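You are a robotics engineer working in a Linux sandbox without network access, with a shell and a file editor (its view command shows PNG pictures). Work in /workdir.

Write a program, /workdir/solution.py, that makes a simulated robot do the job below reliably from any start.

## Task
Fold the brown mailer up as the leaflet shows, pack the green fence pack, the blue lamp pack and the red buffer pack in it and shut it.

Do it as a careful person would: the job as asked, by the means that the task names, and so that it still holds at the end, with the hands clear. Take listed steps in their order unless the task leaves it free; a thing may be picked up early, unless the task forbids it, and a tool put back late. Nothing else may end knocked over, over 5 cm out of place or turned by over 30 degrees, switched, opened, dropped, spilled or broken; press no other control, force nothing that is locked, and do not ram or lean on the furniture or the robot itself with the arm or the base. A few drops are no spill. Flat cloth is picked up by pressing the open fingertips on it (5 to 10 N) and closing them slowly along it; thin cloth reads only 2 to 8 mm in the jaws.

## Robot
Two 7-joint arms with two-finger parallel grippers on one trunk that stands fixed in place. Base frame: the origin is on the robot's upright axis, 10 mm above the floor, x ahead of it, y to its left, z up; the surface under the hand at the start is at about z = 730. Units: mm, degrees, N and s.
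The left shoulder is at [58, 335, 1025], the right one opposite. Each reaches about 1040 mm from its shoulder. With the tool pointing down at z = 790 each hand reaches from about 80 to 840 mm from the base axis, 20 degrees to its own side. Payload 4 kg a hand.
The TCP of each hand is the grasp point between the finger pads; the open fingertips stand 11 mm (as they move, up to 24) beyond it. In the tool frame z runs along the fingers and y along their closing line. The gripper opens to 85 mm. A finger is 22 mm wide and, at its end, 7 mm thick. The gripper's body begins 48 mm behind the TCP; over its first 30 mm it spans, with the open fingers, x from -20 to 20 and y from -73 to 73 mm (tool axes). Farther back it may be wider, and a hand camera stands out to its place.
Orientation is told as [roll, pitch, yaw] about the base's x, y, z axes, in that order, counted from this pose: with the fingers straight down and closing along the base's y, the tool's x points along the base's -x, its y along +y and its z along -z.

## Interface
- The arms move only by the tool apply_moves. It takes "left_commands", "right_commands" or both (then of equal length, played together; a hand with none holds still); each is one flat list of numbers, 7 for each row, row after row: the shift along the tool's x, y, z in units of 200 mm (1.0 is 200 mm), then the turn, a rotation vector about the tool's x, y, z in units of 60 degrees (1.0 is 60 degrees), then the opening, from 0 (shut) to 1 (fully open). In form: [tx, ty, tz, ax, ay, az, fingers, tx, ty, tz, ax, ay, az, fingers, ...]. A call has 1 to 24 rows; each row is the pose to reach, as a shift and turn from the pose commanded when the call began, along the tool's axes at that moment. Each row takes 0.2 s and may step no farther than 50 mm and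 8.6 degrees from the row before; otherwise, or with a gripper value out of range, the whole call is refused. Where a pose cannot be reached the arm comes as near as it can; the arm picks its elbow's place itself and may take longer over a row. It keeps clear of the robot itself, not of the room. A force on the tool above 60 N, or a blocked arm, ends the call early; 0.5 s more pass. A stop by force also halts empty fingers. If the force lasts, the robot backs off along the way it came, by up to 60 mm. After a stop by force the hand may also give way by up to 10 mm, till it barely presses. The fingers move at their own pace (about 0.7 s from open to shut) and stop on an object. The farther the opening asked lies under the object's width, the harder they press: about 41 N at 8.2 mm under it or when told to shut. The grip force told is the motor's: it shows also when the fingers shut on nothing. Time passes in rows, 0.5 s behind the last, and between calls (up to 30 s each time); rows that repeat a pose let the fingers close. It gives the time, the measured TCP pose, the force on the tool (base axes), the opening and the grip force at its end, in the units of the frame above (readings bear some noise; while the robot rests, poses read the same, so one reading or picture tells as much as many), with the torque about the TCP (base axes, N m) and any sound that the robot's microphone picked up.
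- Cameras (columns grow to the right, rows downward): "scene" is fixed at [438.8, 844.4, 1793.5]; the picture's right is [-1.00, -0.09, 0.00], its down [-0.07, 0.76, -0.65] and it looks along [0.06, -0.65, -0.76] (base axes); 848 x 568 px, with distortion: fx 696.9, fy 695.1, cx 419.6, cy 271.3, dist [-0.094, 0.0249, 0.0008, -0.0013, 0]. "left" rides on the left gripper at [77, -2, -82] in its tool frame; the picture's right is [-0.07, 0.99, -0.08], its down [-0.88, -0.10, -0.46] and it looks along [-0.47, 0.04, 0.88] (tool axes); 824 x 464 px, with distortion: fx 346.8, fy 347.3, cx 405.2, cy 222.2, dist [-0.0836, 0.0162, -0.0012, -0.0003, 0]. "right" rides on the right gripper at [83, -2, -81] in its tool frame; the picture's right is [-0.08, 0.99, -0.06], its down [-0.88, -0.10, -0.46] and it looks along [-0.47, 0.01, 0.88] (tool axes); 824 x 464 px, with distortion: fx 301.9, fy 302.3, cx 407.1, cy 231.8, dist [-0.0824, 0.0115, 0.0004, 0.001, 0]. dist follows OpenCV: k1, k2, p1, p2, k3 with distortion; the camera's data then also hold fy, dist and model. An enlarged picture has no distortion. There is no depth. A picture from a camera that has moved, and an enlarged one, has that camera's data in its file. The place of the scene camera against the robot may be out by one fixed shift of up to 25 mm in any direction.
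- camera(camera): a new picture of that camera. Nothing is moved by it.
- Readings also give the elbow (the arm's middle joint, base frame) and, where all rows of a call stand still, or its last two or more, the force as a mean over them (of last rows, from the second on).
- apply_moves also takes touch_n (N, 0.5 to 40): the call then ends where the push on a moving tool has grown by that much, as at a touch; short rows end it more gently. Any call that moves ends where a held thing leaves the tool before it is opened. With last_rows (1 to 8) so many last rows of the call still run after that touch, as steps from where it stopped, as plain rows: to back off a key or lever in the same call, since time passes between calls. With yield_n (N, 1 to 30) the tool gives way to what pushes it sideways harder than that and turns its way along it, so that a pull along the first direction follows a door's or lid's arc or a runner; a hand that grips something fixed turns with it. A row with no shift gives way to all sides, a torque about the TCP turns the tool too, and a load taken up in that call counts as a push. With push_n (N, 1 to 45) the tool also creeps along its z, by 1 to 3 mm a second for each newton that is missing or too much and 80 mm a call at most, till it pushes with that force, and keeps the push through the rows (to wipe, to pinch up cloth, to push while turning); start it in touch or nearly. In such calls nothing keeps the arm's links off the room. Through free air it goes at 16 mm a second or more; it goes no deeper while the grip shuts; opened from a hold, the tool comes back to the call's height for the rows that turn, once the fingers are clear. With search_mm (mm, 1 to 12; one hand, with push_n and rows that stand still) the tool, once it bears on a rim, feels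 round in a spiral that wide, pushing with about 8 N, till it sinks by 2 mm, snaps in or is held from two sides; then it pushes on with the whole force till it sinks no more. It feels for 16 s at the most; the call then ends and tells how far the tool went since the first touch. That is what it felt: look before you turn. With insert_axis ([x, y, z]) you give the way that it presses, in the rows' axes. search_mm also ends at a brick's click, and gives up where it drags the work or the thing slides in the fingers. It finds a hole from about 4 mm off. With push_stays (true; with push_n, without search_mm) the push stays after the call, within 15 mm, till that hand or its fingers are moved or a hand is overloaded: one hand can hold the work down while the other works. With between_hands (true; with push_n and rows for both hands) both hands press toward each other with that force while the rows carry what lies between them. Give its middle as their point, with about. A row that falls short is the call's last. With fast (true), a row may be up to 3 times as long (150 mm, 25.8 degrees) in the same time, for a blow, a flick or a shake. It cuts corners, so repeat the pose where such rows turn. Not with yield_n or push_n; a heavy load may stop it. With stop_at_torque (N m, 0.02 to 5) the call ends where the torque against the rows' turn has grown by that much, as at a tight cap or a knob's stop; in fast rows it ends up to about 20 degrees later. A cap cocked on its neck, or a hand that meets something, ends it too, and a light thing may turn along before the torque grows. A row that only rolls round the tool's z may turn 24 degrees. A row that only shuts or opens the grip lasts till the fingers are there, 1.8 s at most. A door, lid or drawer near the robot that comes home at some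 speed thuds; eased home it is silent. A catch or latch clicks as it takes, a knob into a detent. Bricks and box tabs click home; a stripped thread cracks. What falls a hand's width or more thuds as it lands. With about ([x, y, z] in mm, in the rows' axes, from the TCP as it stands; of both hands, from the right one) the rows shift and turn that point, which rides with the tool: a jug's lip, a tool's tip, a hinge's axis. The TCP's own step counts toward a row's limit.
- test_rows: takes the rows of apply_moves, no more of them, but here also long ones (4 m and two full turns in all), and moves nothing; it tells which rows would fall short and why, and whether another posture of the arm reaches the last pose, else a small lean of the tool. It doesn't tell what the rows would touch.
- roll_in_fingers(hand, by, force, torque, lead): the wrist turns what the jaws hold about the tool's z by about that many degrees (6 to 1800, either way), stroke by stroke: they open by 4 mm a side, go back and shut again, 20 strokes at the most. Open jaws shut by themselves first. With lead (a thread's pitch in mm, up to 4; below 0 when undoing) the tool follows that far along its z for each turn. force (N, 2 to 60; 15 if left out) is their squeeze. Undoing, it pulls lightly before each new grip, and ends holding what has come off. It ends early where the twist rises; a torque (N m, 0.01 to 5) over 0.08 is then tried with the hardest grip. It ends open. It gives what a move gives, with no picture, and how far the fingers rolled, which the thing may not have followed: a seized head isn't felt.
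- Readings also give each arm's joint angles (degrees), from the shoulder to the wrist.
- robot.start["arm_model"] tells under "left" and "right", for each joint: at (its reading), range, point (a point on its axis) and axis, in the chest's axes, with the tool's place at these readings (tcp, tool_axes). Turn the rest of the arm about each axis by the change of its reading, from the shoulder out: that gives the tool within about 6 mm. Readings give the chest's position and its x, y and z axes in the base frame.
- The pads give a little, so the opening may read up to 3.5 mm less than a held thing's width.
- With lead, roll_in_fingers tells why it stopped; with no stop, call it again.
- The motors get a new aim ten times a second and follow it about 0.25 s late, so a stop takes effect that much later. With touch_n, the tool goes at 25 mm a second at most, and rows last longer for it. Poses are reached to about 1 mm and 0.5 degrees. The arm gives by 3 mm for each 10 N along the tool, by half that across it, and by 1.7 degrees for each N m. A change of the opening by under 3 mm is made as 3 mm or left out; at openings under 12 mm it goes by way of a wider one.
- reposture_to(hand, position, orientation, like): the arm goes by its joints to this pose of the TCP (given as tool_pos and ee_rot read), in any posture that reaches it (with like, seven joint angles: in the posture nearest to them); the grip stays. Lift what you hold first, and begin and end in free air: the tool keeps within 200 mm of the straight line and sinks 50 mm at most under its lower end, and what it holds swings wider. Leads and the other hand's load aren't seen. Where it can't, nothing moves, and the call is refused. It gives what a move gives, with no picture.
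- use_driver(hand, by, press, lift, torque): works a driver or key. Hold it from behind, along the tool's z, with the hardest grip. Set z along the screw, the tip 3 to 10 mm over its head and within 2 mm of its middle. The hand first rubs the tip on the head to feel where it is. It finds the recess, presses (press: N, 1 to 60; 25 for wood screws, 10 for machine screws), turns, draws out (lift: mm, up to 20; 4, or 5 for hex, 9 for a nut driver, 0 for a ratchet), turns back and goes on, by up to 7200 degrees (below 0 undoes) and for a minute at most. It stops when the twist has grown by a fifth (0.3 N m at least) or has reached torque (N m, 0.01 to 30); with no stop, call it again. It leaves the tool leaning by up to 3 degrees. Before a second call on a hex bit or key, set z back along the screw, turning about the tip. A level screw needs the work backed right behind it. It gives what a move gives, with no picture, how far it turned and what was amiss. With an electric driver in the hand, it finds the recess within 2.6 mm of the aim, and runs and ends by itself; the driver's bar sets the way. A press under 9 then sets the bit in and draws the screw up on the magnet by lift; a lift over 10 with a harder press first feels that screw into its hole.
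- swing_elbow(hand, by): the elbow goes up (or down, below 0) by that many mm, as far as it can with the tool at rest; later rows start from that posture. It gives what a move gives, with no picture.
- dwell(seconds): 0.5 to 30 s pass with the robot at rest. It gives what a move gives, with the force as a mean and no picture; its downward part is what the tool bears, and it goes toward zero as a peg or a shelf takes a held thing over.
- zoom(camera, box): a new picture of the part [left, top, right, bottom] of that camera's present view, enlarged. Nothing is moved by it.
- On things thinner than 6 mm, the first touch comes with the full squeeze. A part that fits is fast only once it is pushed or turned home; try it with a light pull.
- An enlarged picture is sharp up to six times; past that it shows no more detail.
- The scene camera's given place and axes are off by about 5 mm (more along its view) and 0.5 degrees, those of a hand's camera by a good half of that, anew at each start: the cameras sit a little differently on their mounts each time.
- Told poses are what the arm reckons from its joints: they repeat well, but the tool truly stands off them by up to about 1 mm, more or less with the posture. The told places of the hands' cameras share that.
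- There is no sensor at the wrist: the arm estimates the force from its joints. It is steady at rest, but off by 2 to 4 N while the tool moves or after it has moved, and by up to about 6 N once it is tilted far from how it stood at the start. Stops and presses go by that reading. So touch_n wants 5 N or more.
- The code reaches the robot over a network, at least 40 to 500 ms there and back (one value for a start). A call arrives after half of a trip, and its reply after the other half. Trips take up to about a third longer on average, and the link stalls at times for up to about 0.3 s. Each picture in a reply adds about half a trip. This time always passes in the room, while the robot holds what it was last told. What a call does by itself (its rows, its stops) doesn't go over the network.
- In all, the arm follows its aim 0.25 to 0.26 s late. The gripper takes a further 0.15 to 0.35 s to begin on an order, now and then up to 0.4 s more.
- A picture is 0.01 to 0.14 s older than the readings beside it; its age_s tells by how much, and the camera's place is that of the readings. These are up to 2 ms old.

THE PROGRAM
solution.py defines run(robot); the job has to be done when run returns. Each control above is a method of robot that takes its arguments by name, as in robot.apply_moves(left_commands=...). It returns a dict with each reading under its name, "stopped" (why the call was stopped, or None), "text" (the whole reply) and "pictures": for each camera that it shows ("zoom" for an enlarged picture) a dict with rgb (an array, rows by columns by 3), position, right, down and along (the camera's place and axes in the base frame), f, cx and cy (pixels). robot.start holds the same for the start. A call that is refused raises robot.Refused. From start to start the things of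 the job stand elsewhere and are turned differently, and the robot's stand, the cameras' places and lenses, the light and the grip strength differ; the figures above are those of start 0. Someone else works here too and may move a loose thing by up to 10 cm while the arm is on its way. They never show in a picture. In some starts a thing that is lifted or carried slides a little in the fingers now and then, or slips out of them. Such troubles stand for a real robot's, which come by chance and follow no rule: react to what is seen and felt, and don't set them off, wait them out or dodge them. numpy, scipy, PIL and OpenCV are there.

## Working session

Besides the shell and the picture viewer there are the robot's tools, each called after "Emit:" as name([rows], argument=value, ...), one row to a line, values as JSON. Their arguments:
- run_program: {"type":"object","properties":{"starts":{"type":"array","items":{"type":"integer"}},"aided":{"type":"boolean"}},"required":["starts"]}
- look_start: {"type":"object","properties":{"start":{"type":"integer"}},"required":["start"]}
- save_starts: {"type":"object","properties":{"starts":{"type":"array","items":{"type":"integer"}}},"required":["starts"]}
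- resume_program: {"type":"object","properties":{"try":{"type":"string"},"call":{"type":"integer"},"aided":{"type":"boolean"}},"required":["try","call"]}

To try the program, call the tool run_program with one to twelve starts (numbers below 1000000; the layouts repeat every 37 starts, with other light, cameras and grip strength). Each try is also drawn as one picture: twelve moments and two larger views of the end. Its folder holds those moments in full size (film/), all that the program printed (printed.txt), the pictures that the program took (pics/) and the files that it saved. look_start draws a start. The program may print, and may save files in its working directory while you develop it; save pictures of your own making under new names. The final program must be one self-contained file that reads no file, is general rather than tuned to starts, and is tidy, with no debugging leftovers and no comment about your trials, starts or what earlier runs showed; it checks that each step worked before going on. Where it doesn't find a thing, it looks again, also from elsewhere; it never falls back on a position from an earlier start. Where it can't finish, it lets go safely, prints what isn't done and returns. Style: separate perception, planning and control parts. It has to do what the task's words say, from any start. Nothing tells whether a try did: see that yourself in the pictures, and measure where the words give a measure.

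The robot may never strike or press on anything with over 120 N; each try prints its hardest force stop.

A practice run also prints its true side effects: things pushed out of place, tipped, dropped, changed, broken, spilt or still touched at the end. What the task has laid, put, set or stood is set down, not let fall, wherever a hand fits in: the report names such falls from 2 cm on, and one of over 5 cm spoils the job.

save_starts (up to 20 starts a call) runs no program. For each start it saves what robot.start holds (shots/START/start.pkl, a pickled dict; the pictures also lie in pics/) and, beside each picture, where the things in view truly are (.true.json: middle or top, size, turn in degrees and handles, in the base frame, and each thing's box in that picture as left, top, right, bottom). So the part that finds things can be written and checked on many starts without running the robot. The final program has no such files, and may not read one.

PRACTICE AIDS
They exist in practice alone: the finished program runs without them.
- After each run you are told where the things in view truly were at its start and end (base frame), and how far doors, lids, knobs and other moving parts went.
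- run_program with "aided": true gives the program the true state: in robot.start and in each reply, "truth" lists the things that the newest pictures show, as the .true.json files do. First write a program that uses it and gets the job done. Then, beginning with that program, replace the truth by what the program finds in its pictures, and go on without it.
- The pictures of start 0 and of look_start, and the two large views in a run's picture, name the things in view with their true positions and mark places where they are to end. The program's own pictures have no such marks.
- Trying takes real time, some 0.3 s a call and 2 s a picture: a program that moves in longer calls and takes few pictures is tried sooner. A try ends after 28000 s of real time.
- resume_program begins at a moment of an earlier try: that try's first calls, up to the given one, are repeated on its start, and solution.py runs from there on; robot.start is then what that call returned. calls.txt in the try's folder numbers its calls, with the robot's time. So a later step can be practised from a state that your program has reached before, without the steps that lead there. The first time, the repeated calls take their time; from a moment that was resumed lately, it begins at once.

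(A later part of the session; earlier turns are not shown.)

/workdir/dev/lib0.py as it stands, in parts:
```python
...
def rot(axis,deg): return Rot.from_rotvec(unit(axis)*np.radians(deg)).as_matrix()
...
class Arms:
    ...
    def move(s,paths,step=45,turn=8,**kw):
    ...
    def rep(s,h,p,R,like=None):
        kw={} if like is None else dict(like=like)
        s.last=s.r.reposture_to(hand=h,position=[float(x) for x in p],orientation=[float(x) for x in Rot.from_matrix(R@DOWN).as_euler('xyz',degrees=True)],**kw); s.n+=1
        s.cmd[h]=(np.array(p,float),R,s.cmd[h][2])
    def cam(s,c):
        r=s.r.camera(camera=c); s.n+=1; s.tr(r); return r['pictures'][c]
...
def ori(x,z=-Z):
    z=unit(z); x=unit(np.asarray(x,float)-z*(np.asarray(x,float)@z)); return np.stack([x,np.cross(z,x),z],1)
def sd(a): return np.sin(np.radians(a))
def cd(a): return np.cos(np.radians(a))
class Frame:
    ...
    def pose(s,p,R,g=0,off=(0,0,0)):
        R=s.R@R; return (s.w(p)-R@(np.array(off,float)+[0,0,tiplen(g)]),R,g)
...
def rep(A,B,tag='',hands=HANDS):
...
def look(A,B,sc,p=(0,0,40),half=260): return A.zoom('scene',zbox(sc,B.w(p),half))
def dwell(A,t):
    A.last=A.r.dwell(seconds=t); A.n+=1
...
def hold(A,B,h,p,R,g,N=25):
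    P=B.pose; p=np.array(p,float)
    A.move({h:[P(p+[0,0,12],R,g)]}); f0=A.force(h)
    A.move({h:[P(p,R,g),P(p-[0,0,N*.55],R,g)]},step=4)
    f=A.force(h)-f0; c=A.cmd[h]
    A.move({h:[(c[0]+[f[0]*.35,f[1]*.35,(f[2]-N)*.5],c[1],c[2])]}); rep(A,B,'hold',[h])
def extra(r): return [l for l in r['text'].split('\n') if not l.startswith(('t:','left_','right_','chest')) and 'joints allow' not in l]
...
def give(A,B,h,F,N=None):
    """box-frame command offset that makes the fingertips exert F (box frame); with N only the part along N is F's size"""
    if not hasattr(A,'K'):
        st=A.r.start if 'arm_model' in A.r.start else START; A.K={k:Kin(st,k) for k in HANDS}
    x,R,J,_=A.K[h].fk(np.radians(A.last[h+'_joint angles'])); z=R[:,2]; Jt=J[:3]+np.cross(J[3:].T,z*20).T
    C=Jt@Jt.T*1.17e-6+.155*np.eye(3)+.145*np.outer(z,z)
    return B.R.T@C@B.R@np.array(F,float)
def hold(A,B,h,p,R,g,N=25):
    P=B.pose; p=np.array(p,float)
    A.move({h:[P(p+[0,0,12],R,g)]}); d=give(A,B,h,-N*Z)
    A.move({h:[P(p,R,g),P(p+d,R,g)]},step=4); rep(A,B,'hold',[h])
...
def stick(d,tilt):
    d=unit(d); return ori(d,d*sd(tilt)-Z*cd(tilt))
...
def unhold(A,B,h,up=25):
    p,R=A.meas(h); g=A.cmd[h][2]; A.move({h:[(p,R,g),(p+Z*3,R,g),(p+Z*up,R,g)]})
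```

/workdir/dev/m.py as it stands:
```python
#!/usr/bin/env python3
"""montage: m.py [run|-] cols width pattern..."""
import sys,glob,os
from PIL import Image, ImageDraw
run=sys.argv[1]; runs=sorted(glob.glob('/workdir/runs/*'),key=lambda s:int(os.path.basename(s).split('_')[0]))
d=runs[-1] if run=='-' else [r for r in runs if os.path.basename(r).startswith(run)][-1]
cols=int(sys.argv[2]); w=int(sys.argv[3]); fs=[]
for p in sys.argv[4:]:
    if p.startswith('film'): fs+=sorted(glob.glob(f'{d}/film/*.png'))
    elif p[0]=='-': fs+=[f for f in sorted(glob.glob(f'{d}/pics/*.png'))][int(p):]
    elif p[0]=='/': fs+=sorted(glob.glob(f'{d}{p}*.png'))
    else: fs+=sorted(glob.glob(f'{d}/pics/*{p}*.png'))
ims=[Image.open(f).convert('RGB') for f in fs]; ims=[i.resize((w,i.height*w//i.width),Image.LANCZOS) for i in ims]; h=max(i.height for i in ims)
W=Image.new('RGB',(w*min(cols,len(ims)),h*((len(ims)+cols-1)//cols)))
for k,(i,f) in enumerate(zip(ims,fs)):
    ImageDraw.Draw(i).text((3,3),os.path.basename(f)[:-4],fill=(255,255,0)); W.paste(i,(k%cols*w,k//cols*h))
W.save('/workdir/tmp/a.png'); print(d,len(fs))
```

View /workdir/tmp/a.png

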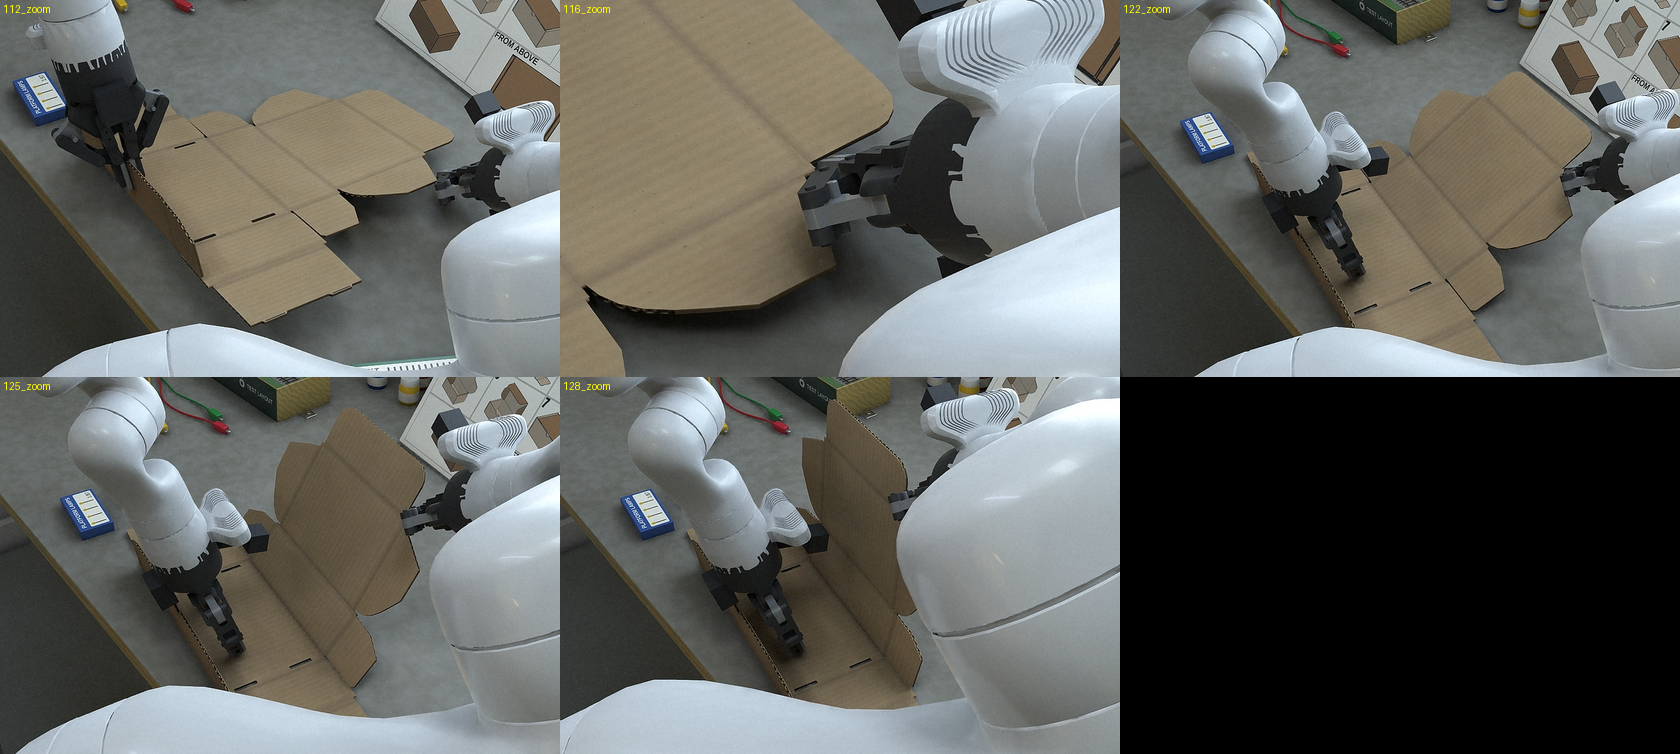

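```bash
cd /workdir; tail -1 runs/028_start19/calls.txt
cat > dev/e.py <<'X'
def run(robot):
    A=Arms(robot); B=Frame([470,-5,741.5],-92.1); L,W,H=211,134,67
    sc=A.cam('scene'); P=B.pose; h='right'
    c=A.cmd['left']; A.cmd['left']=(c[0]+B.R@give(A,B,'left',-30*Z),c[1],c[2])
    RS=stick(-U,50); r=H+W+11; ut=L/2-13.5-22
    arc=lambda a,du=0: P([ut+du,W/2+r*cd(a)+10*sd(a),max(11,r*sd(a)-25*cd(a))],RS,0)
    A.move({h:[arc(a) for a in range(70,15,-10)]+[arc(20,100)]}); rep(A,B,'rel')
    unhold(A,B,'left')
    RH=rot(V,-30)@ori(V)
    A.move({'left':[P([-10,-30,100],ori(V),85),P([-150,-25,100],RH,0)]})
    hold(A,B,'left',[-165,-25,6],RH,0,25)
    def bw(a,r,u,t,b=0): return P([u,W/2-1.5+r*cd(a)+12*sd(a),1.5+r*sd(a)-12*cd(a)],rot(U,-b)@rot(V,t)@ori(V),0)
    A.move({h:[bw(15,r,ut+100,55),bw(15,r,ut,55)]}); rep(A,B,'under')
    A.move({h:[bw(a,r-a*.2,ut-a*.1,55) for a in range(20,101,10)]}); look(A,B,sc,[0,30,100],330); dwell(A,.5); rep(A,B,100)
    A.move({h:[bw(103,180,50,45,15),bw(106,130,40,30,15),bw(110,60,20,15,12)]}); look(A,B,sc,[0,30,100],330); dwell(A,.5); rep(A,B,110)
    A.move({h:[bw(a,60,20,15,5) for a in (120,130,141)]}); look(A,B,sc,[0,30,100],330); dwell(A,10); rep(A,B,141)
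    A.move({h:[bw(a,60,20,15,max(5,122-a)) for a in (130,120,110,100,90,80,72)]}); rep(A,B,'back')
    A.move({h:[bw(70,160,200,15,40)]}); look(A,B,sc,[0,30,100],330); dwell(A,.5); rep(A,B,'away')
X
dev/mk
```

```text
98 597.7 s dwell
```

Emit:
resume_program(try="028_start19", call=98, aided=true)

```text
start 19: the program ran to its end; ended at 634 s after 17 calls; force stops 0; side effects: parcel back is still touched; parcel left side is still touched; picture: runs/029_start19/film.png
truly, at the start (base frame, mm): brown mailer middle [515.0, -13.0, 743.0], turned -103.0 degrees; green fence pack middle [534.0, -325.0, 749.0], turned 155.0 degrees; brown mailer inside top [519.0, -14.0, 744.0], turned -103.0 degrees; blue lamp pack middle [382.0, 306.0, 750.0], turned 89.0 degrees; red buffer pack middle [464.0, 337.0, 749.0], turned -88.0 degrees; brown mailer left inner wall middle [563.0, 195.0, 743.0], turned to 0.0 degrees (shut 90.0, open 0.0); brown mailer left front ear middle [448.0, 139.0, 743.0], turned to -0.0 degrees (shut 90.0, open 0.0); brown mailer left wall top middle [555.0, 160.0, 743.0], turned to 0.0 degrees (shut 90.0, open 0.0); brown mailer left outer wall middle [546.0, 123.0, 743.0], turned to 0.0 degrees (shut 90.0, open 0.0); blue plug middle [546.0, 464.0, 748.0], turned 102.0 degrees; brown mailer right outer wall middle [484.0, -149.0, 743.0], turned to 0.0 degrees (shut 90.0, open 0.0); brown mailer right wall top middle [475.0, -185.0, 743.0], turned to 0.0 degrees (shut 90.0, open 0.0); brown mailer right front ear middle [388.0, -119.0, 743.0], turned to -0.0 degrees (shut 90.0, open 0.0); brown mailer right inner wall middle [467.0, -220.0, 743.0], turned to 0.0 degrees (shut 90.0, open 0.0); brown mailer left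 back ear middle [641.0, 94.0, 743.0], turned to 0.0 degrees (shut 90.0, open 0.0); yellow plug middle [578.0, 486.0, 748.0], turned 103.0 degrees
truly, at the end (base frame, mm): brown mailer middle [467.0, -5.0, 743.0], turned -93.0 degrees; green fence pack middle [534.0, -325.0, 749.0], turned 155.0 degrees; brown mailer inside top [471.0, -5.0, 744.0], turned -93.0 degrees; blue lamp pack middle [382.0, 306.0, 750.0], turned 89.0 degrees; red buffer pack middle [464.0, 337.0, 749.0], turned -88.0 degrees; brown mailer left wall top middle [475.0, 171.0, 743.0], turned to 1.1 degrees (shut 90.0, open 0.0); brown mailer left outer wall middle [474.0, 134.0, 743.0], turned to -0.0 degrees (shut 90.0, open 0.0); brown mailer left inner wall middle [477.0, 208.0, 744.0], turned to 1.1 degrees (shut 90.0, open 0.0); brown mailer back wall middle [540.0, -9.0, 776.0], turned to 79.7 degrees (shut 90.0, open 0.0); brown mailer left front ear middle [402.0, 130.0, 775.0], turned to -0.9 degrees (shut 90.0, open 0.0); brown mailer lid middle [557.0, -10.0, 874.0], turned to 0.6 degrees (shut 90.0, open 0.0); brown mailer left back ear middle [547.0, 123.0, 775.0], turned to -1.4 degrees (shut 90.0, open 0.0); brown mailer right lid wing middle [548.0, -129.0, 874.0], turned to 5.6 degrees (shut 90.0, open 0.0); brown mailer right back ear middle [534.0, -141.0, 775.0], turned to -1.4 degrees (shut 90.0, open 0.0); brown mailer tuck flap middle [572.0, -10.0, 968.0], turned to 0.2 degrees (shut 90.0, open 0.0); brown mailer left lid wing middle [562.0, 110.0, 874.0], turned to 1.2 degrees (shut 90.0, open 0.0)
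truly, parts that move: brown mailer left inner wall turns from 90 (shut) to 0 (open) degrees: 0 at the start, 0 to 1.2 on the way, 1.1 at the end; brown mailer left front ear turns from 90 (shut) to 0 (open) degrees: -0 at the start, -0.9 to -0 on the way, -0.9 at the end; brown mailer left wall top turns from 90 (shut) to 0 (open) degrees: 0 at the start, 0 to 2.6 on the way, 1.1 at the end; brown mailer left outer wall turns from 90 (shut) to 0 (open) degrees: 0 at the start, 0 to 2 on the way, -0 at the end; brown mailer right outer wall turns from 90 (shut) to 0 (open) degrees: 0 at the start, 0 to 0.6 on the way, 0 at the end; brown mailer right wall top turns from 90 (shut) to 0 (open) degrees: 0 at the start, 0 to 0 on the way, -0 at the end; brown mailer right front ear turns from 90 (shut) to 0 (open) degrees: -0 at the start, -0.8 to -0 on the way, -0.8 at the end; brown mailer right inner wall turns from 90 (shut) to 0 (open) degrees: 0 at the start, 0 to 0 on the way, -0 at the end
2 rel: L[ 2.2 -19.9 4.6] f[-1 1 27] R[168.8 269.1 49.5] f[-1 2 1] box[0 0 2]0/0 F=83 rw=6 B=30 rfe=-1 lfe=-1 lbe=1
6 hold: L[-163.6 -26. 3.1] f[ 0 1 15] box[0 0 2]0/0 li=1 lfe=-1 rw=6 lbe=1 F=83 B=30 lw=1
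7 under: L[-163.6 -26.1 3.1] f[ 1 2 15] R[ 70.1 273.5 44.9] f[0 3 2] box[0 0 2]0/0 li=1 lfe=-1 rw=6 lbe=1 F=83 B=30 lw=1
10 100: L[-163.7 -26.3 3.1] f[ 0 1 15] R[ 60.6 44.1 192.6] f[1 3 0] box[0 0 4]0/1 lt=1 lo=1 li=1 lfe=-1 rw=6 lid=8 lw=1 F=83
13 110: L[-163.6 -26.3 3.1] f[ 0 2 15] R[19.8 56.6 63.8] f[-1 3 4] box[0 0 2]0/0 lt=1 li=1 B=109 lid=2 lfe=-1 rw=6 lw=1 F=83
16 141: L[-163.5 -27. 3.2] f[ 0 1 15] R[20.4 26.5 49.2] f[-1 3 3] box[ 0 -3 2]-1/0 li=1 B=135 lfe=-1 lid=2 lbe=-2 lw=1 F=83 rw=6 rbe=-2 rfe=-1
  ! 17 right hand OOR: row 10 (row 10: joint 6 at its end (1 is at the shoulder); short by 8.0 mm and 5.0 degrees)
SHORT
```

```bash
cd /workdir; dev/m.py - 4 450 zoom
```

```text
/workdir/runs/029_start19 3
```

View /workdir/tmp/a.png

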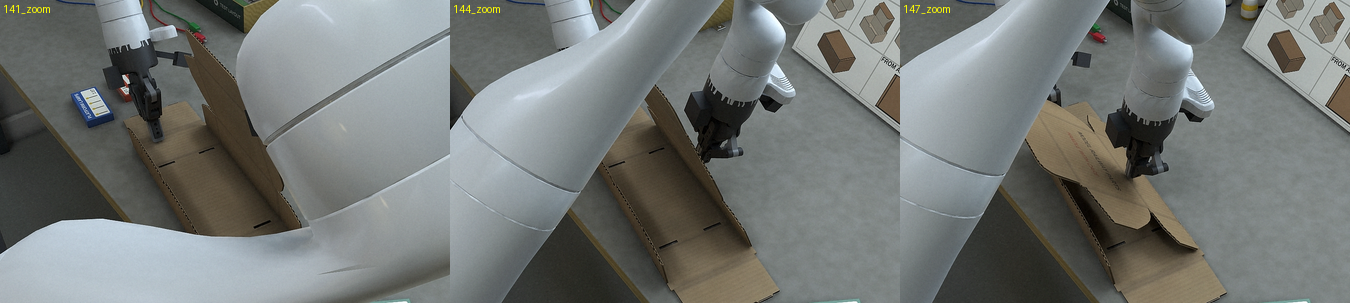

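```bash
cd /workdir; tail -2 runs/029_start19/calls.txt
cat > dev/e.py <<'X'
def run(robot):
    A=Arms(robot); B=Frame([467,-5,741.5],-92.8); L,W,H=211,134,67
    sc=A.cam('scene'); P=B.pose; h='right'
    c=A.cmd['left']; A.cmd['left']=(c[0]+B.R@give(A,B,'left',-17*Z),c[1],c[2])
    r=H+W+11; ut=L/2-13.5-22
    def bw(a,r,u,t,b=0): return P([u,W/2-1.5+r*cd(a)+12*sd(a),1.5+r*sd(a)-12*cd(a)],rot(U,-b)@rot(V,t)@ori(V),0)
    A.move({h:[bw(130,60,20,15,5),bw(120,60,20,15,5),bw(110,60,20,15,12),bw(106,130,40,30,15),bw(103,180,50,45,15),bw(90,195,60,55),bw(74,200,65,55),bw(72,200,200,55),P([230,100,130],ori(V),0),P([230,100,130],ori(-U),0),P([230,100,130],ori(-V),0)]})
    look(A,B,sc,[0,30,60],250); dwell(A,.5); rep(A,B,'away')
    def ear(k,s,th,ph,r=47,z=9):
        w=np.array([0,s*cd(th),sd(th)]); n=np.array([0,-s*sd(th),cd(th)]); e=k*U*cd(ph)+n*sd(ph); m=k*U*sd(ph)-n*cd(ph)
        b=np.interp(ph,[30,90],[30,8]) if s>0 else 0
        return P(np.array([k*(L/2-5),s*(W/2-1.5),1.5])+w*z+e*r+m*11.5,ori(-m,-(w+.27*m+np.tan(np.radians(b))*e)),0)
    for k,h,o in ((1,'right','left'),(-1,'left','right')):
        if k<0:
            RH=rot(V,30)@ori(V); A.move({o:[P([150,-25,120],RH,0)]}); hold(A,B,o,[165,-25,3],RH,0,20)
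            unhold(A,B,h); A.move({h:[P([-230,0,130],ori(U),0),P([-230,100,130],ori(-V),0)]})
        for s,th in ((1,79),(-1,83)):
            if s<0: A.move({h:[P([k*170,-30,120],ori(-k*U),0),P([k*170,-90,120],ori(V),0)]})
            A.move({h:[ear(k,s,th,-15,z=40)]+[ear(k,s,th,p) for p in range(-15,151,15)]}); look(A,B,sc,[k*80,0,40],160); A.cam(h); dwell(A,9); rep(A,B,'ear',[h])
            A.move({h:[ear(k,s,th,p) for p in range(135,59,-15)]+[P([k*170,0,100],ori(-k*U),0)]}); rep(A,B,'rel',[h])
    look(A,B,sc,[0,30,60],250)
X
dev/mk
```

```text
114 631.2 s dwell
115 634.1 s apply_moves
```

Emit:
resume_program(try="029_start19", call=114, aided=true)

```text
start 19: the program ran to its end; ended at 752 s after 37 calls; force stops 0; side effects: parcel right side is still touched; picture: runs/030_start19/film.png
truly, at the start (base frame, mm): brown mailer middle [515.0, -13.0, 743.0], turned -103.0 degrees; green fence pack middle [534.0, -325.0, 749.0], turned 155.0 degrees; brown mailer inside top [519.0, -14.0, 744.0], turned -103.0 degrees; blue lamp pack middle [382.0, 306.0, 750.0], turned 89.0 degrees; red buffer pack middle [464.0, 337.0, 749.0], turned -88.0 degrees; brown mailer left inner wall middle [563.0, 195.0, 743.0], turned to 0.0 degrees (shut 90.0, open 0.0); brown mailer left front ear middle [448.0, 139.0, 743.0], turned to -0.0 degrees (shut 90.0, open 0.0); brown mailer left wall top middle [555.0, 160.0, 743.0], turned to 0.0 degrees (shut 90.0, open 0.0); brown mailer left outer wall middle [546.0, 123.0, 743.0], turned to 0.0 degrees (shut 90.0, open 0.0); blue plug middle [546.0, 464.0, 748.0], turned 102.0 degrees; brown mailer right outer wall middle [484.0, -149.0, 743.0], turned to 0.0 degrees (shut 90.0, open 0.0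); brown mailer right wall top middle [475.0, -185.0, 743.0], turned to 0.0 degrees (shut 90.0, open 0.0); brown mailer right front ear middle [388.0, -119.0, 743.0], turned to -0.0 degrees (shut 90.0, open 0.0); brown mailer right inner wall middle [467.0, -220.0, 743.0], turned to 0.0 degrees (shut 90.0, open 0.0); brown mailer left back ear middle [641.0, 94.0, 743.0], turned to 0.0 degrees (shut 90.0, open 0.0); yellow plug middle [578.0, 486.0, 748.0], turned 103.0 degrees
truly, at the end (base frame, mm): brown mailer middle [455.0, -6.0, 743.0], turned -89.0 degrees; green fence pack middle [534.0, -325.0, 749.0], turned 155.0 degrees; brown mailer inside top [460.0, -6.0, 744.0], turned -89.0 degrees; blue lamp pack middle [382.0, 306.0, 750.0], turned 89.0 degrees; red buffer pack middle [464.0, 337.0, 749.0], turned -88.0 degrees; brown mailer right wall top middle [459.0, -183.0, 743.0], turned to 0.8 degrees (shut 90.0, open 0.0); brown mailer right inner wall middle [460.0, -219.0, 743.0], turned to 0.2 degrees (shut 90.0, open 0.0); brown mailer right outer wall middle [458.0, -146.0, 743.0], turned to -0.1 degrees (shut 90.0, open 0.0); brown mailer right front ear middle [405.0, -110.0, 784.0], turned to 89.0 degrees (shut 90.0, open 0.0); brown mailer left wall top middle [451.0, 170.0, 743.0], turned to 0.9 degrees (shut 90.0, open 0.0); brown mailer left outer wall middle [452.0, 133.0, 743.0], turned to 0.2 degrees (shut 90.0, open 0.0); brown mailer left inner wall middle [451.0, 207.0, 744.0], turned to 0.9 degrees (shut 90.0, open 0.0); brown mailer right back ear middle [551.0, -108.0, 778.0], turned to 87.9 degrees (shut 90.0, open 0.0); brown mailer left back ear middle [551.0, 128.0, 748.0], turned to -0.4 degrees (shut 90.0, open 0.0); brown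 mailer left front ear middle [372.0, 124.0, 772.0], turned to -1.5 degrees (shut 90.0, open 0.0); brown mailer front wall middle [375.0, -8.0, 774.0], turned to 66.8 degrees (shut 90.0, open 0.0)
truly, parts that move: brown mailer left inner wall turns from 90 (shut) to 0 (open) degrees: 0 at the start, 0 to 1.2 on the way, 0.9 at the end; brown mailer left front ear turns from 90 (shut) to 0 (open) degrees: -0 at the start, -1.5 to -0 on the way, -1.5 at the end; brown mailer left wall top turns from 90 (shut) to 0 (open) degrees: 0 at the start, 0 to 1.6 on the way, 0.9 at the end; brown mailer left outer wall turns from 90 (shut) to 0 (open) degrees: 0 at the start, 0 to 2 on the way, 0.2 at the end; brown mailer right outer wall turns from 90 (shut) to 0 (open) degrees: 0 at the start, -2.7 to 0.5 on the way, -0.1 at the end; brown mailer right wall top turns from 90 (shut) to 0 (open) degrees: 0 at the start, 0 to 0.8 on the way, 0.8 at the end; brown mailer right front ear turns from 90 (shut) to 0 (open) degrees: -0 at the start, -0.8 to 150.6 on the way, 89 at the end; brown mailer right inner wall turns from 90 (shut) to 0 (open) degrees: 0 at the start, 0 to 0.2 on the way, 0.2 at the end
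5 away: L[-163.2 -26.3 3.1] f[ 0 1 15] R[229.8 100.2 128.2] f[-1 0 1] box[ 1 -2 2]-0/0 lt=1 li=1 lfe=-1 lbe=-1 rw=6 rbe=-1 lw=1 F=83
10 ear: R[64.9 33.6 16.5] f[1 1 0] box[-1 -1 2]-0/0 rbe=148 lt=1 li=1 lfe=-1 B=68 lbe=-1 rfe=-1 F=83 rw=8
11 rel: R[169.4 0.3 98.6] f[0 3 0] box[-1 -1 2]-0/0 lt=1 li=1 lfe=-1 lbe=-1 rbe=88 rfe=-1 rw=8 F=83 lw=1
17 ear: R[ 65.2 -33.9 14.2] f[0 2 0] box[-1 0 2]1/0 rfe=150 lt=1 li=1 lfe=-1 F=77 rbe=88 lbe=-1 B=68 rw=8
18 rel: R[169.9 -0.2 99.1] f[0 1 0] box[-1 0 2]1/0 lt=1 li=1 lfe=-1 lbe=-1 rfe=89 rbe=88 rw=8 F=77 lw=1
21 hold: R[164.6 -24.8 3.1] f[ 1 1 24] box[-1 0 2]1/0 lt=1 li=1 lfe=-1 rfe=89 rbe=88 lbe=-1 F=77 lw=1 rw=8
28 ear: L[-66.1 35.4 17.6] f[-1 0 -2] box[ 3 -12 2]4/0 rfe=89 B=9 lt=1 F=77 lfe=-1 rbe=88
29 rel: L[-170.1 0.9 101.5] f[3 0 0] box[ 3 -12 2]4/0 rfe=89 lt=1 li=1 lfe=-1 rbe=88 F=77
35 ear: L[-65.8 -33. 15.9] f[ 0 -1 -1] box[ 2 -12 2]4/0 rt=1 rfe=89 lfe=-2 F=67 lt=1 B=9 rbe=88
36 rel: L[-169.8 1.7 101.9] f[ 0 2 -1] box[ 2 -12 2]4/0 rt=1 rfe=89 lt=1 li=1 rbe=88 lfe=-2 F=67
```

```bash
cd /workdir; dev/m.py - 3 560 zoom
```

```text
/workdir/runs/030_start19 6
```

View /workdir/tmp/a.png

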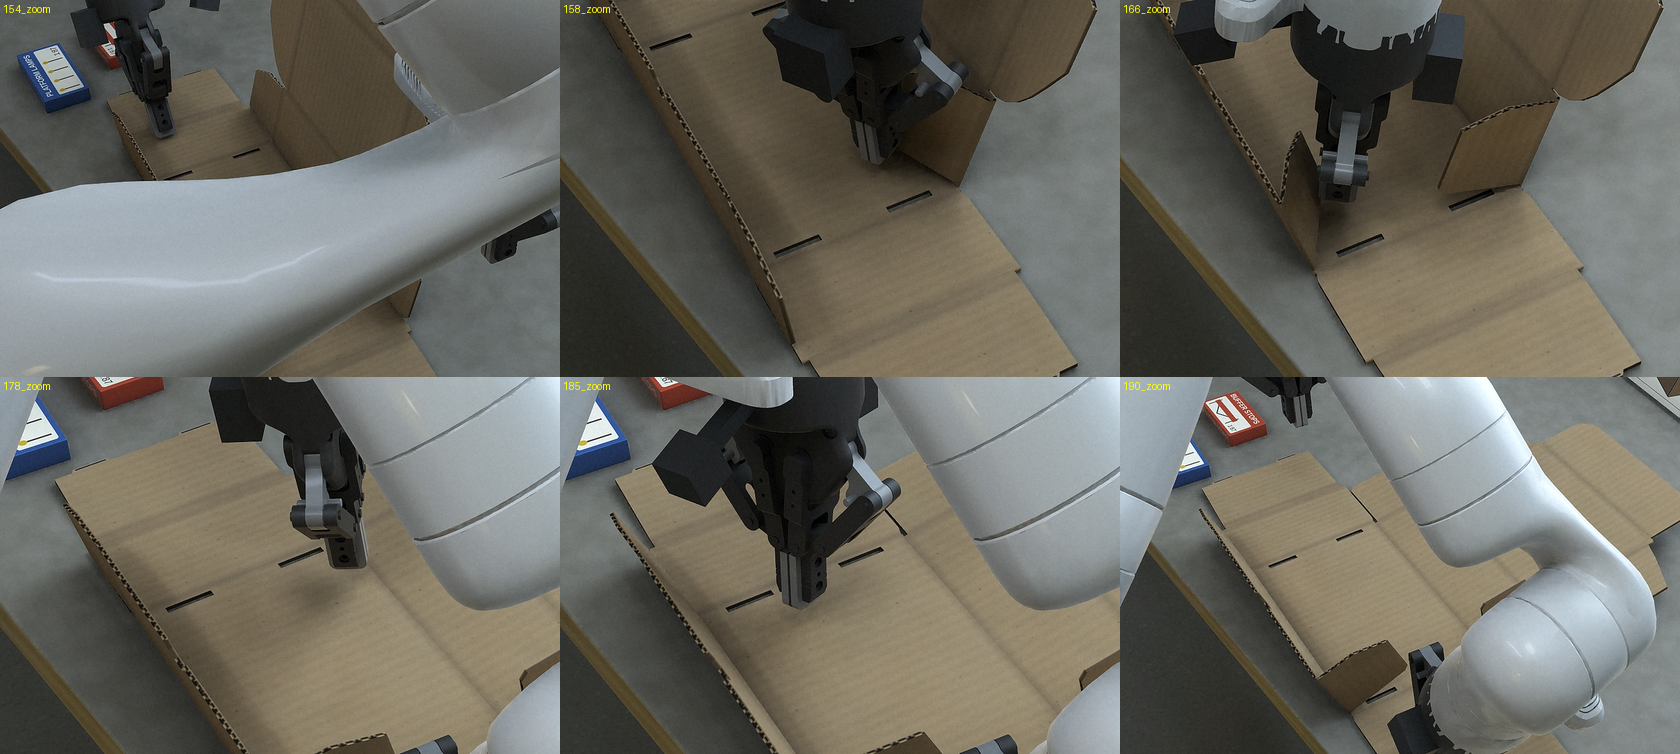

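```bash
cd /workdir
cat > dev/e.py <<'X'
def run(robot):
    A=Arms(robot); B=Frame([466,-4,741.5],-92.3); L,W,H=211,134,67
    sc=A.cam('scene'); P=B.pose; h='right'; o='left'; k=1
    c=A.cmd['left']; A.cmd['left']=(c[0]+B.R@give(A,B,'left',-17*Z),c[1],c[2])
    def bw(a,r,u,t,b=0): return P([u,W/2-1.5+r*cd(a)+12*sd(a),1.5+r*sd(a)-12*cd(a)],rot(U,-b)@rot(V,t)@ori(V),0)
    A.move({h:[P([230,0,130],ori(V),0),bw(55,200,200,55),bw(55,200,65,55),bw(75,200,65,55),bw(98,200,65,55)]}); A.cam('scene'); dwell(A,3); rep(A,B,'erect',[h])
    A.move({h:[bw(72,200,65,55),bw(72,200,200,55),P([300,-40,130],ori(V),0)]},step=15); A.cam('scene');dwell(A,.5); rep(A,B,'erected',[h])
    unhold(A,B,o); RP=rot(V,-25*k)@ori(-k*U)
    pw=lambda a,r,g,u=-15*k,z=0,ro=0: P(rot(V,-ro*k)@[u,1.5-W/2-r*cd(a),1.5+r*sd(a)]+Z*z,rot(V,-ro*k)@rot(U,90-a)@RP,g)
    A.move({o:[P([-165,-40,110],ori(V),40),pw(85,H+30,40),pw(85,H-32,40),pw(85,H-32,0),pw(90,H-32,0)]}); A.move({o:[pw(90,H-32,0,z=20,ro=8)]},step=10,turn=3); rep(A,B,'lift')
    def sw(a,r,t,g=0,v=-40): return P([k*(L/2+r*cd(a)+9*sd(a)),v,1.5+r*sd(a)-9*cd(a)],rot(V,k*t)@ori(V),g,ori(V).T@(-k*U*g/2))
    r=2*H-14
    A.move({h:[sw(15,r+60,50),sw(15,r,50)]}); look(A,B,sc,[k*130,0,40],160); A.cam('scene')
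    A.move({o:[pw(90,H-32,0,z=-2)]},step=10,turn=3); rep(A,B,'down')
    A.move({h:[sw(a,r,np.interp(a,[40,90],[50,15])) for a in range(20,91,10)]}); look(A,B,sc,[k*100,0,60],160); A.cam('scene'); dwell(A,6); rep(A,B,'up')
    def ov(p,r,g,v=-25): return P([k*(L/2-4-r*sd(p)+7*cd(p)),v,H+r*cd(p)+5*sd(p)],rot(V,k*np.interp(p,[0,60],[15,0]))@ori(V),g,ori(V).T@(-k*U*(g/2+3.5)))
    for ps in ((0,15,30,45),(60,75,90),(105,120,135)):
        A.move({h:[ov(p,52,50) for p in ps]}); look(A,B,sc,[k*90,0,60],130); A.cam('scene'); dwell(A,.5); rep(A,B,ps[-1])
    A.move({h:[P([k*(L/2-g/2),-25,20],ori(V),g) for g in (40,30,20,12)]+[P([k*(L/2-4),-25,20],ori(V),0)]*4}); print(A.last['right_width'],extra(A.last)); rep(A,B,'squeeze'); look(A,B,sc,[k*90,0,60],130); A.cam('scene')
    A.move({h:[P([k*(L/2-4),-25,20],ori(V),50)]*4+[P([k*(L/2-4),-25,110],ori(V),50)]}); A.cam(h); dwell(A,.5); rep(A,B,'off'); look(A,B,sc,[k*90,0,60],130)
X
dev/mk
```

```text
(no output)
```

Emit:
resume_program(try="030_start19", call=132, aided=true)

```text
start 19: the program ran to its end; ended at 750 s after 39 calls; force stops 0; side effects: parcel front is still touched; picture: runs/031_start19/film.png
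truly, at the start (base frame, mm): brown mailer middle [515.0, -13.0, 743.0], turned -103.0 degrees; green fence pack middle [534.0, -325.0, 749.0], turned 155.0 degrees; brown mailer inside top [519.0, -14.0, 744.0], turned -103.0 degrees; blue lamp pack middle [382.0, 306.0, 750.0], turned 89.0 degrees; red buffer pack middle [464.0, 337.0, 749.0], turned -88.0 degrees; brown mailer left inner wall middle [563.0, 195.0, 743.0], turned to 0.0 degrees (shut 90.0, open 0.0); brown mailer left front ear middle [448.0, 139.0, 743.0], turned to -0.0 degrees (shut 90.0, open 0.0); brown mailer left wall top middle [555.0, 160.0, 743.0], turned to 0.0 degrees (shut 90.0, open 0.0); brown mailer left outer wall middle [546.0, 123.0, 743.0], turned to 0.0 degrees (shut 90.0, open 0.0); blue plug middle [546.0, 464.0, 748.0], turned 102.0 degrees; brown mailer right outer wall middle [484.0, -149.0, 743.0], turned to 0.0 degrees (shut 90.0, open 0.0); brown mailer right wall top middle [475.0, -185.0, 743.0], turned to 0.0 degrees (shut 90.0, open 0.0); brown mailer right front ear middle [388.0, -119.0, 743.0], turned to -0.0 degrees (shut 90.0, open 0.0); brown mailer right inner wall middle [467.0, -220.0, 743.0], turned to 0.0 degrees (shut 90.0, open 0.0); brown mailer left back ear middle [641.0, 94.0, 743.0], turned to 0.0 degrees (shut 90.0, open 0.0); yellow plug middle [578.0, 486.0, 748.0], turned 103.0 degrees
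truly, at the end (base frame, mm): brown mailer middle [468.0, -2.0, 743.0], turned -92.0 degrees; green fence pack middle [534.0, -325.0, 749.0], turned 155.0 degrees; brown mailer inside top [472.0, -2.0, 744.0], turned -92.0 degrees; blue lamp pack middle [382.0, 306.0, 750.0], turned 89.0 degrees; brown mailer front wall middle [401.0, 1.0, 776.0], turned to 90.5 degrees (shut 90.0, open 0.0); brown mailer right inner wall middle [463.0, -126.0, 824.0], turned to 62.3 degrees (shut 90.0, open 0.0); brown mailer right wall top middle [463.0, -150.0, 799.0], turned to 25.8 degrees (shut 90.0, open 0.0); brown mailer right front ear middle [427.0, -103.0, 775.0], turned to 89.1 degrees (shut 90.0, open 0.0); brown mailer right outer wall middle [463.0, -129.0, 769.0], turned to 50.9 degrees (shut 90.0, open 0.0); brown mailer left front ear middle [405.0, 133.0, 775.0], turned to -0.8 degrees (shut 90.0, open 0.0); brown mailer right back ear middle [511.0, -107.0, 782.0], turned to 87.4 degrees (shut 90.0, open 0.0); brown mailer right lid wing middle [562.0, -124.0, 872.0], turned to 7.8 degrees (shut 90.0, open 0.0); brown mailer back wall middle [544.0, -4.0, 775.0], turned to 74.7 degrees (shut 90.0, open 0.0); brown mailer left outer wall middle [472.0, 138.0, 743.0], turned to 0.0 degrees (shut 90.0, open 0.0); brown mailer lid middle [570.0, -5.0, 871.0], turned to -0.0 degrees (shut 90.0, open 0.0); brown mailer left wall top middle [474.0, 175.0, 743.0], turned to 1.1 degrees (shut 90.0, open 0.0)
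truly, parts that move: brown mailer left inner wall turns from 90 (shut) to 0 (open) degrees: 0 at the start, 0 to 1.1 on the way, 1.1 at the end; brown mailer left front ear turns from 90 (shut) to 0 (open) degrees: -0 at the start, -0.9 to -0 on the way, -0.8 at the end; brown mailer left wall top turns from 90 (shut) to 0 (open) degrees: 0 at the start, 0 to 3.3 on the way, 1.1 at the end; brown mailer left outer wall turns from 90 (shut) to 0 (open) degrees: 0 at the start, 0 to 2 on the way, 0 at the end; brown mailer right outer wall turns from 90 (shut) to 0 (open) degrees: 0 at the start, -2.7 to 90.4 on the way, 50.9 at the end; brown mailer right wall top turns from 90 (shut) to 0 (open) degrees: 0 at the start, 0 to 51 on the way, 25.8 at the end; brown mailer right front ear turns from 90 (shut) to 0 (open) degrees: -0 at the start, -0.8 to 150.6 on the way, 89.1 at the end; brown mailer right inner wall turns from 90 (shut) to 0 (open) degrees: 0 at the start, 0 to 108.8 on the way, 62.3 at the end
5 erect: R[ 64.5 50. 200.8] f[1 4 2] box[ 1 -1 2]-1/0 lt=1 li=1 lfe=-1 rw=8 lbe=-1 lid=9 lw=1 F=77 rbe=88
9 erected: R[299.9 -39.2 130.9] f[-1 3 0] box[ 1 -1 2]-1/0 lt=1 li=1 lfe=-1 lbe=-1 lw=1 F=77 B=77 rw=8
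12 lift: L[-18.9 -64.2 55.9] f[-1 0 0] R[299.6 -39. 130.9] f[0 2 0] box[-3 3 20]0/7 F=90 lfe=-1 rfe=89 B=74 lo=2 rbe=88 lt=3 lbe=-1
16 down: L[-14. -64. 38.6] f[-3 1 5] R[224.2 -39.7 24.4] f[1 1 2] box[-3 3 2]0/0 F=91 ri=7 rt=8 lfe=-1 ro=14 rfe=89 B=74 lo=1 rbe=88 lt=1 lbe=-1
20 up: L[-13.8 -64. 38.5] f[-3 -1 6] R[114.6 -39.1 121.1] f[1 1 0] box[-3 3 2]0/0 F=91 ri=6 rt=7 rfe=89 lfe=-1 ro=84 rbe=88 rw=8 B=74 lt=1
24 45: L[-13.9 -63.9 38.5] f[-3 -1 6] R[ 98.9 -24.4 104.9] f[2 2 2] box[-3 3 2]0/0 F=91 ri=14 rt=30 ro=90 rbe=93 lfe=-1 rw=8 B=74 lid=1 lt=1
28 90: L[-13.9 -63.9 38.5] f[-3 -1 6] R[ 78.6 -24.2 72.5] f[1 2 3] box[-3 3 2]0/0 F=91 ri=39 rt=51 ro=90 rbe=98 lfe=-1 rw=8 B=74 lid=1 lt=1
32 135: L[-12.9 -63.4 38.1] f[1 2 3] R[ 81.4 -23.3 43.4] f[-8 1 20] box[-2 3 2]0/0 ri=105 F=90 rt=23 rfe=90 ro=89 rbe=89 lfe=-1 B=74 rw=8 lid=1
52.1 []
33 squeeze: L[ -9.3 -64. 38.2] f[9 5 2] R[ 86.1 -23.2 39.4] f[-19 0 32] box[2 3 2]0/0 ri=109 rfe=90 F=90 rt=25 ro=89 rbe=89 lfe=-1 B=75 rw=8 lid=1
38 off: L[-13.7 -64.8 37.9] f[ 0 -1 6] R[101.7 -24.3 109.9] f[0 2 0] box[-2 2 2]0/0 F=90 ri=62 rt=26 rfe=89 ro=51 lfe=-1 rbe=87 rw=8 B=75 lt=1
```

```bash
cd /workdir; dev/m.py - 4 450 zoom
```

```text
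/workdir/runs/031_start19 7
```

View /workdir/tmp/a.png

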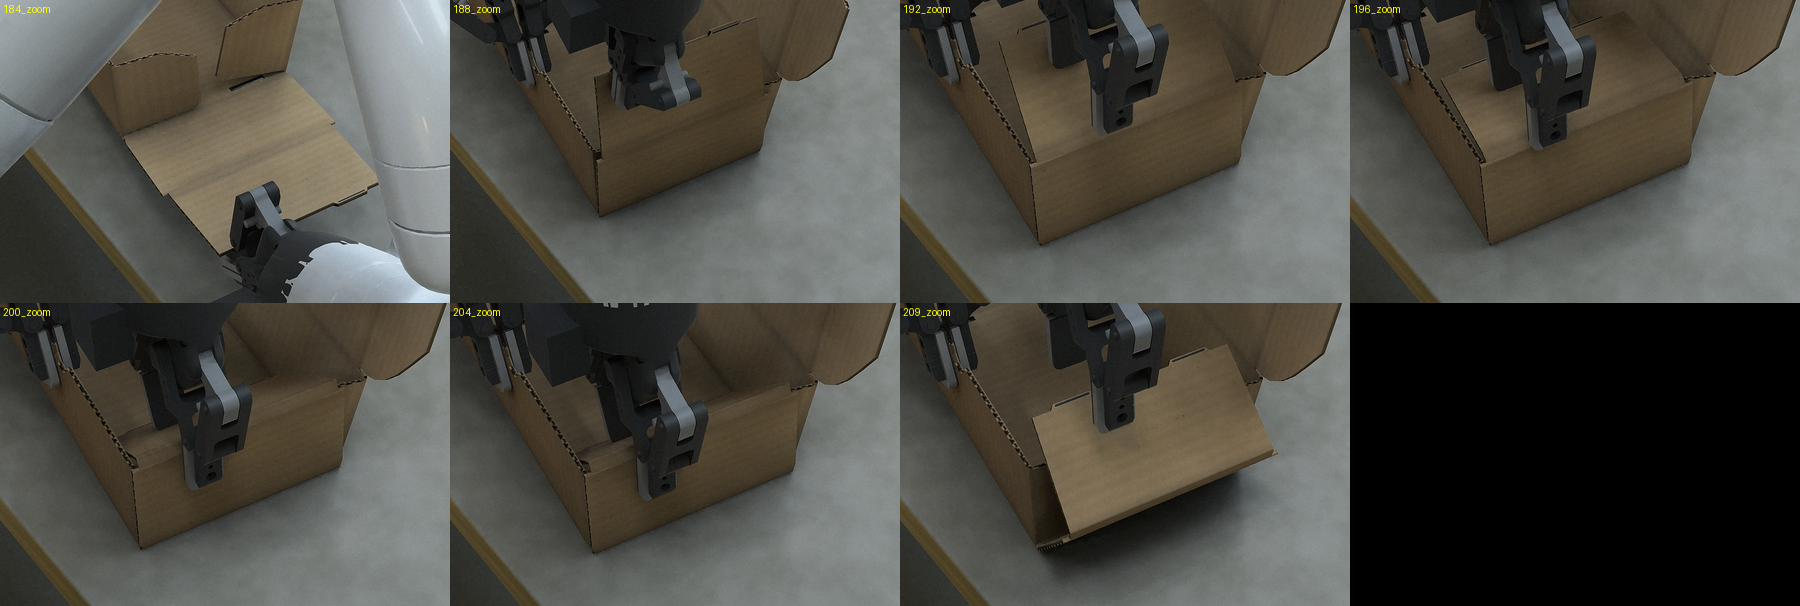

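```bash
cd /workdir
cat >> dev/lib0.py <<'X'
def ear(B,D,k,s,ph,r=47,z=None):
    L,W,H=D; n=-s*V; e=k*U*cd(ph)+n*sd(ph); M=lambda p:k*U*sd(p)-n*cd(p); m=M(ph)
    b=np.interp(ph,[30,90],[42,8]) if s>0 else 0
    z=np.interp(ph,[0,150],[14,10]) if z is None else z
    return B.pose(np.array([k*(L/2-5),s*(W/2-1.5),z])+e*r+m*11,ori(-M(np.clip(ph,0,118)),-(Z+np.interp(ph,[90,150],[.3,.5])*m+np.tan(np.radians(b))*e)),0)
def side(A,B,D,sc,k,h,hp,v=-25):
    L,W,H=D; P=B.pose; o='left' if h=='right' else 'right'
    A.move({o:[hp(ro=9)]},step=10,turn=3); rep(A,B,'lift')
    def sw(a,r,t,g=0): return P([k*(L/2+r*cd(a)+9*sd(a)),v,1.5+r*sd(a)-9*cd(a)],rot(V,k*t)@rot(U,8)@ori(V),g)
    r=2*H-14
    A.move({h:[sw(15,r+60,50),sw(15,r,50)]}); look(A,B,sc,[0,0,60],300); A.cam('scene')
    A.move({o:[hp(z=-2)]},step=10,turn=3); rep(A,B,'down')
    A.move({h:[sw(a,r,np.interp(a,[40,90],[50,15])) for a in range(20,91,10)]}); dwell(A,6); rep(A,B,'up')
    def ov(p,r,g): return P([k*(L/2-4-r*sd(p)+7*cd(p)),v,H+r*cd(p)+5*sd(p)],rot(V,k*np.interp(p,[0,60],[15,0]))@rot(U,8)@ori(V),g,ori(V).T@(-k*U*(g/2+3.5)))
    for ps in ((0,15,30,45,60,75,90),(105,120,135)):
        A.move({h:[ov(p,52,50) for p in ps]}); look(A,B,sc,[k*90,0,60],130); A.cam('scene'); dwell(A,.5); rep(A,B,ps[-1])
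    R=rot(U,8)@ori(V)
    A.move({h:[P([k*(L/2-g/2),v,20],R,g) for g in (40,30,20,12)]+[P([k*(L/2-4),v,20],R,0)]*4}); print(A.last[h+'_width'],extra(A.last)); rep(A,B,'squeeze'); look(A,B,sc,[k*90,0,60],130); A.cam('scene')
X
cat > dev/e.py <<'X'
def run(robot):
    A=Arms(robot); B=Frame([466,-4,741.5],-92.6); D=L,W,H=211,134,67
    sc=A.cam('scene'); P=B.pose; h='left'; o='right'; k=-1
    c=A.cmd['left']; A.cmd['left']=(c[0]+B.R@give(A,B,'left',-17*Z),c[1],c[2])
    RH=rot(V,30)@ori(V); A.move({o:[P([170,-25,120],RH,0)]}); hold(A,B,o,[165,-25,3],RH,0,20)
    unhold(A,B,h); A.move({h:[P([-250,0,130],ori(U),0),P([-250,100,130],ori(-V),0),ear(B,D,k,1,-20,110,30)]})
    for s in (1,-1):
        if s<0: A.move({h:[P([k*170,-30,120],ori(-k*U),0),P([k*190,-100,120],ori(V),0),ear(B,D,k,s,-25,80,30)]})
        A.move({h:[ear(B,D,k,s,p) for p in range(-30,151,15)]}); look(A,B,sc,[k*80,0,40],160); A.cam('scene'); dwell(A,9); rep(A,B,'ear',[h])
        A.move({h:[ear(B,D,k,s,p,z=7+p/50) for p in range(135,59,-15)]+[P([k*180,0,100],ori(-k*U),0)]}); rep(A,B,'rel',[h])
    RP=rot(U,22)@ori(V); RE=stick(-U,62); ue=L/2-5
    def hp(g=0,z=0,ro=0):
        Q=rot(V,-ro); c=np.array([-L/2,0,0]); return P(c+Q@(np.array([-ue,7,22])-c)+Z*(z+ro*1.5),Q@RP,g)
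    er=lambda g,dz: P([ue-10,0,H-1+dz+7],RE,g)
    A.move({h:[P([-170,-20,130],RP,45),hp(45,70),hp(45)],o:[A.cmd[o]]}); unhold(A,B,o)
    A.move({o:[P([200,0,120],RE,85),er(85,25),er(85,12)]}); look(A,B,sc,[60,0,60],200); A.cam('scene')
    for g,dz in ((72,8),(60,4),(48,0),(40,-3)):
        A.move({o:[er(g,dz+3)]*2+[er(g,dz)]}); rep(A,B,'erect',[o])
    look(A,B,sc,[0,0,60],200); A.cam('scene')
    A.move({h:[hp()]}); print(A.last['left_width'])
    A.move({o:[er(40,25),P([260,-25,120],rot(V,50)@ori(V),0)]}); rep(A,B,'pinched')
    side(A,B,D,sc,1,'right',hp)
X
dev/mk
```

```text
(no output)
```

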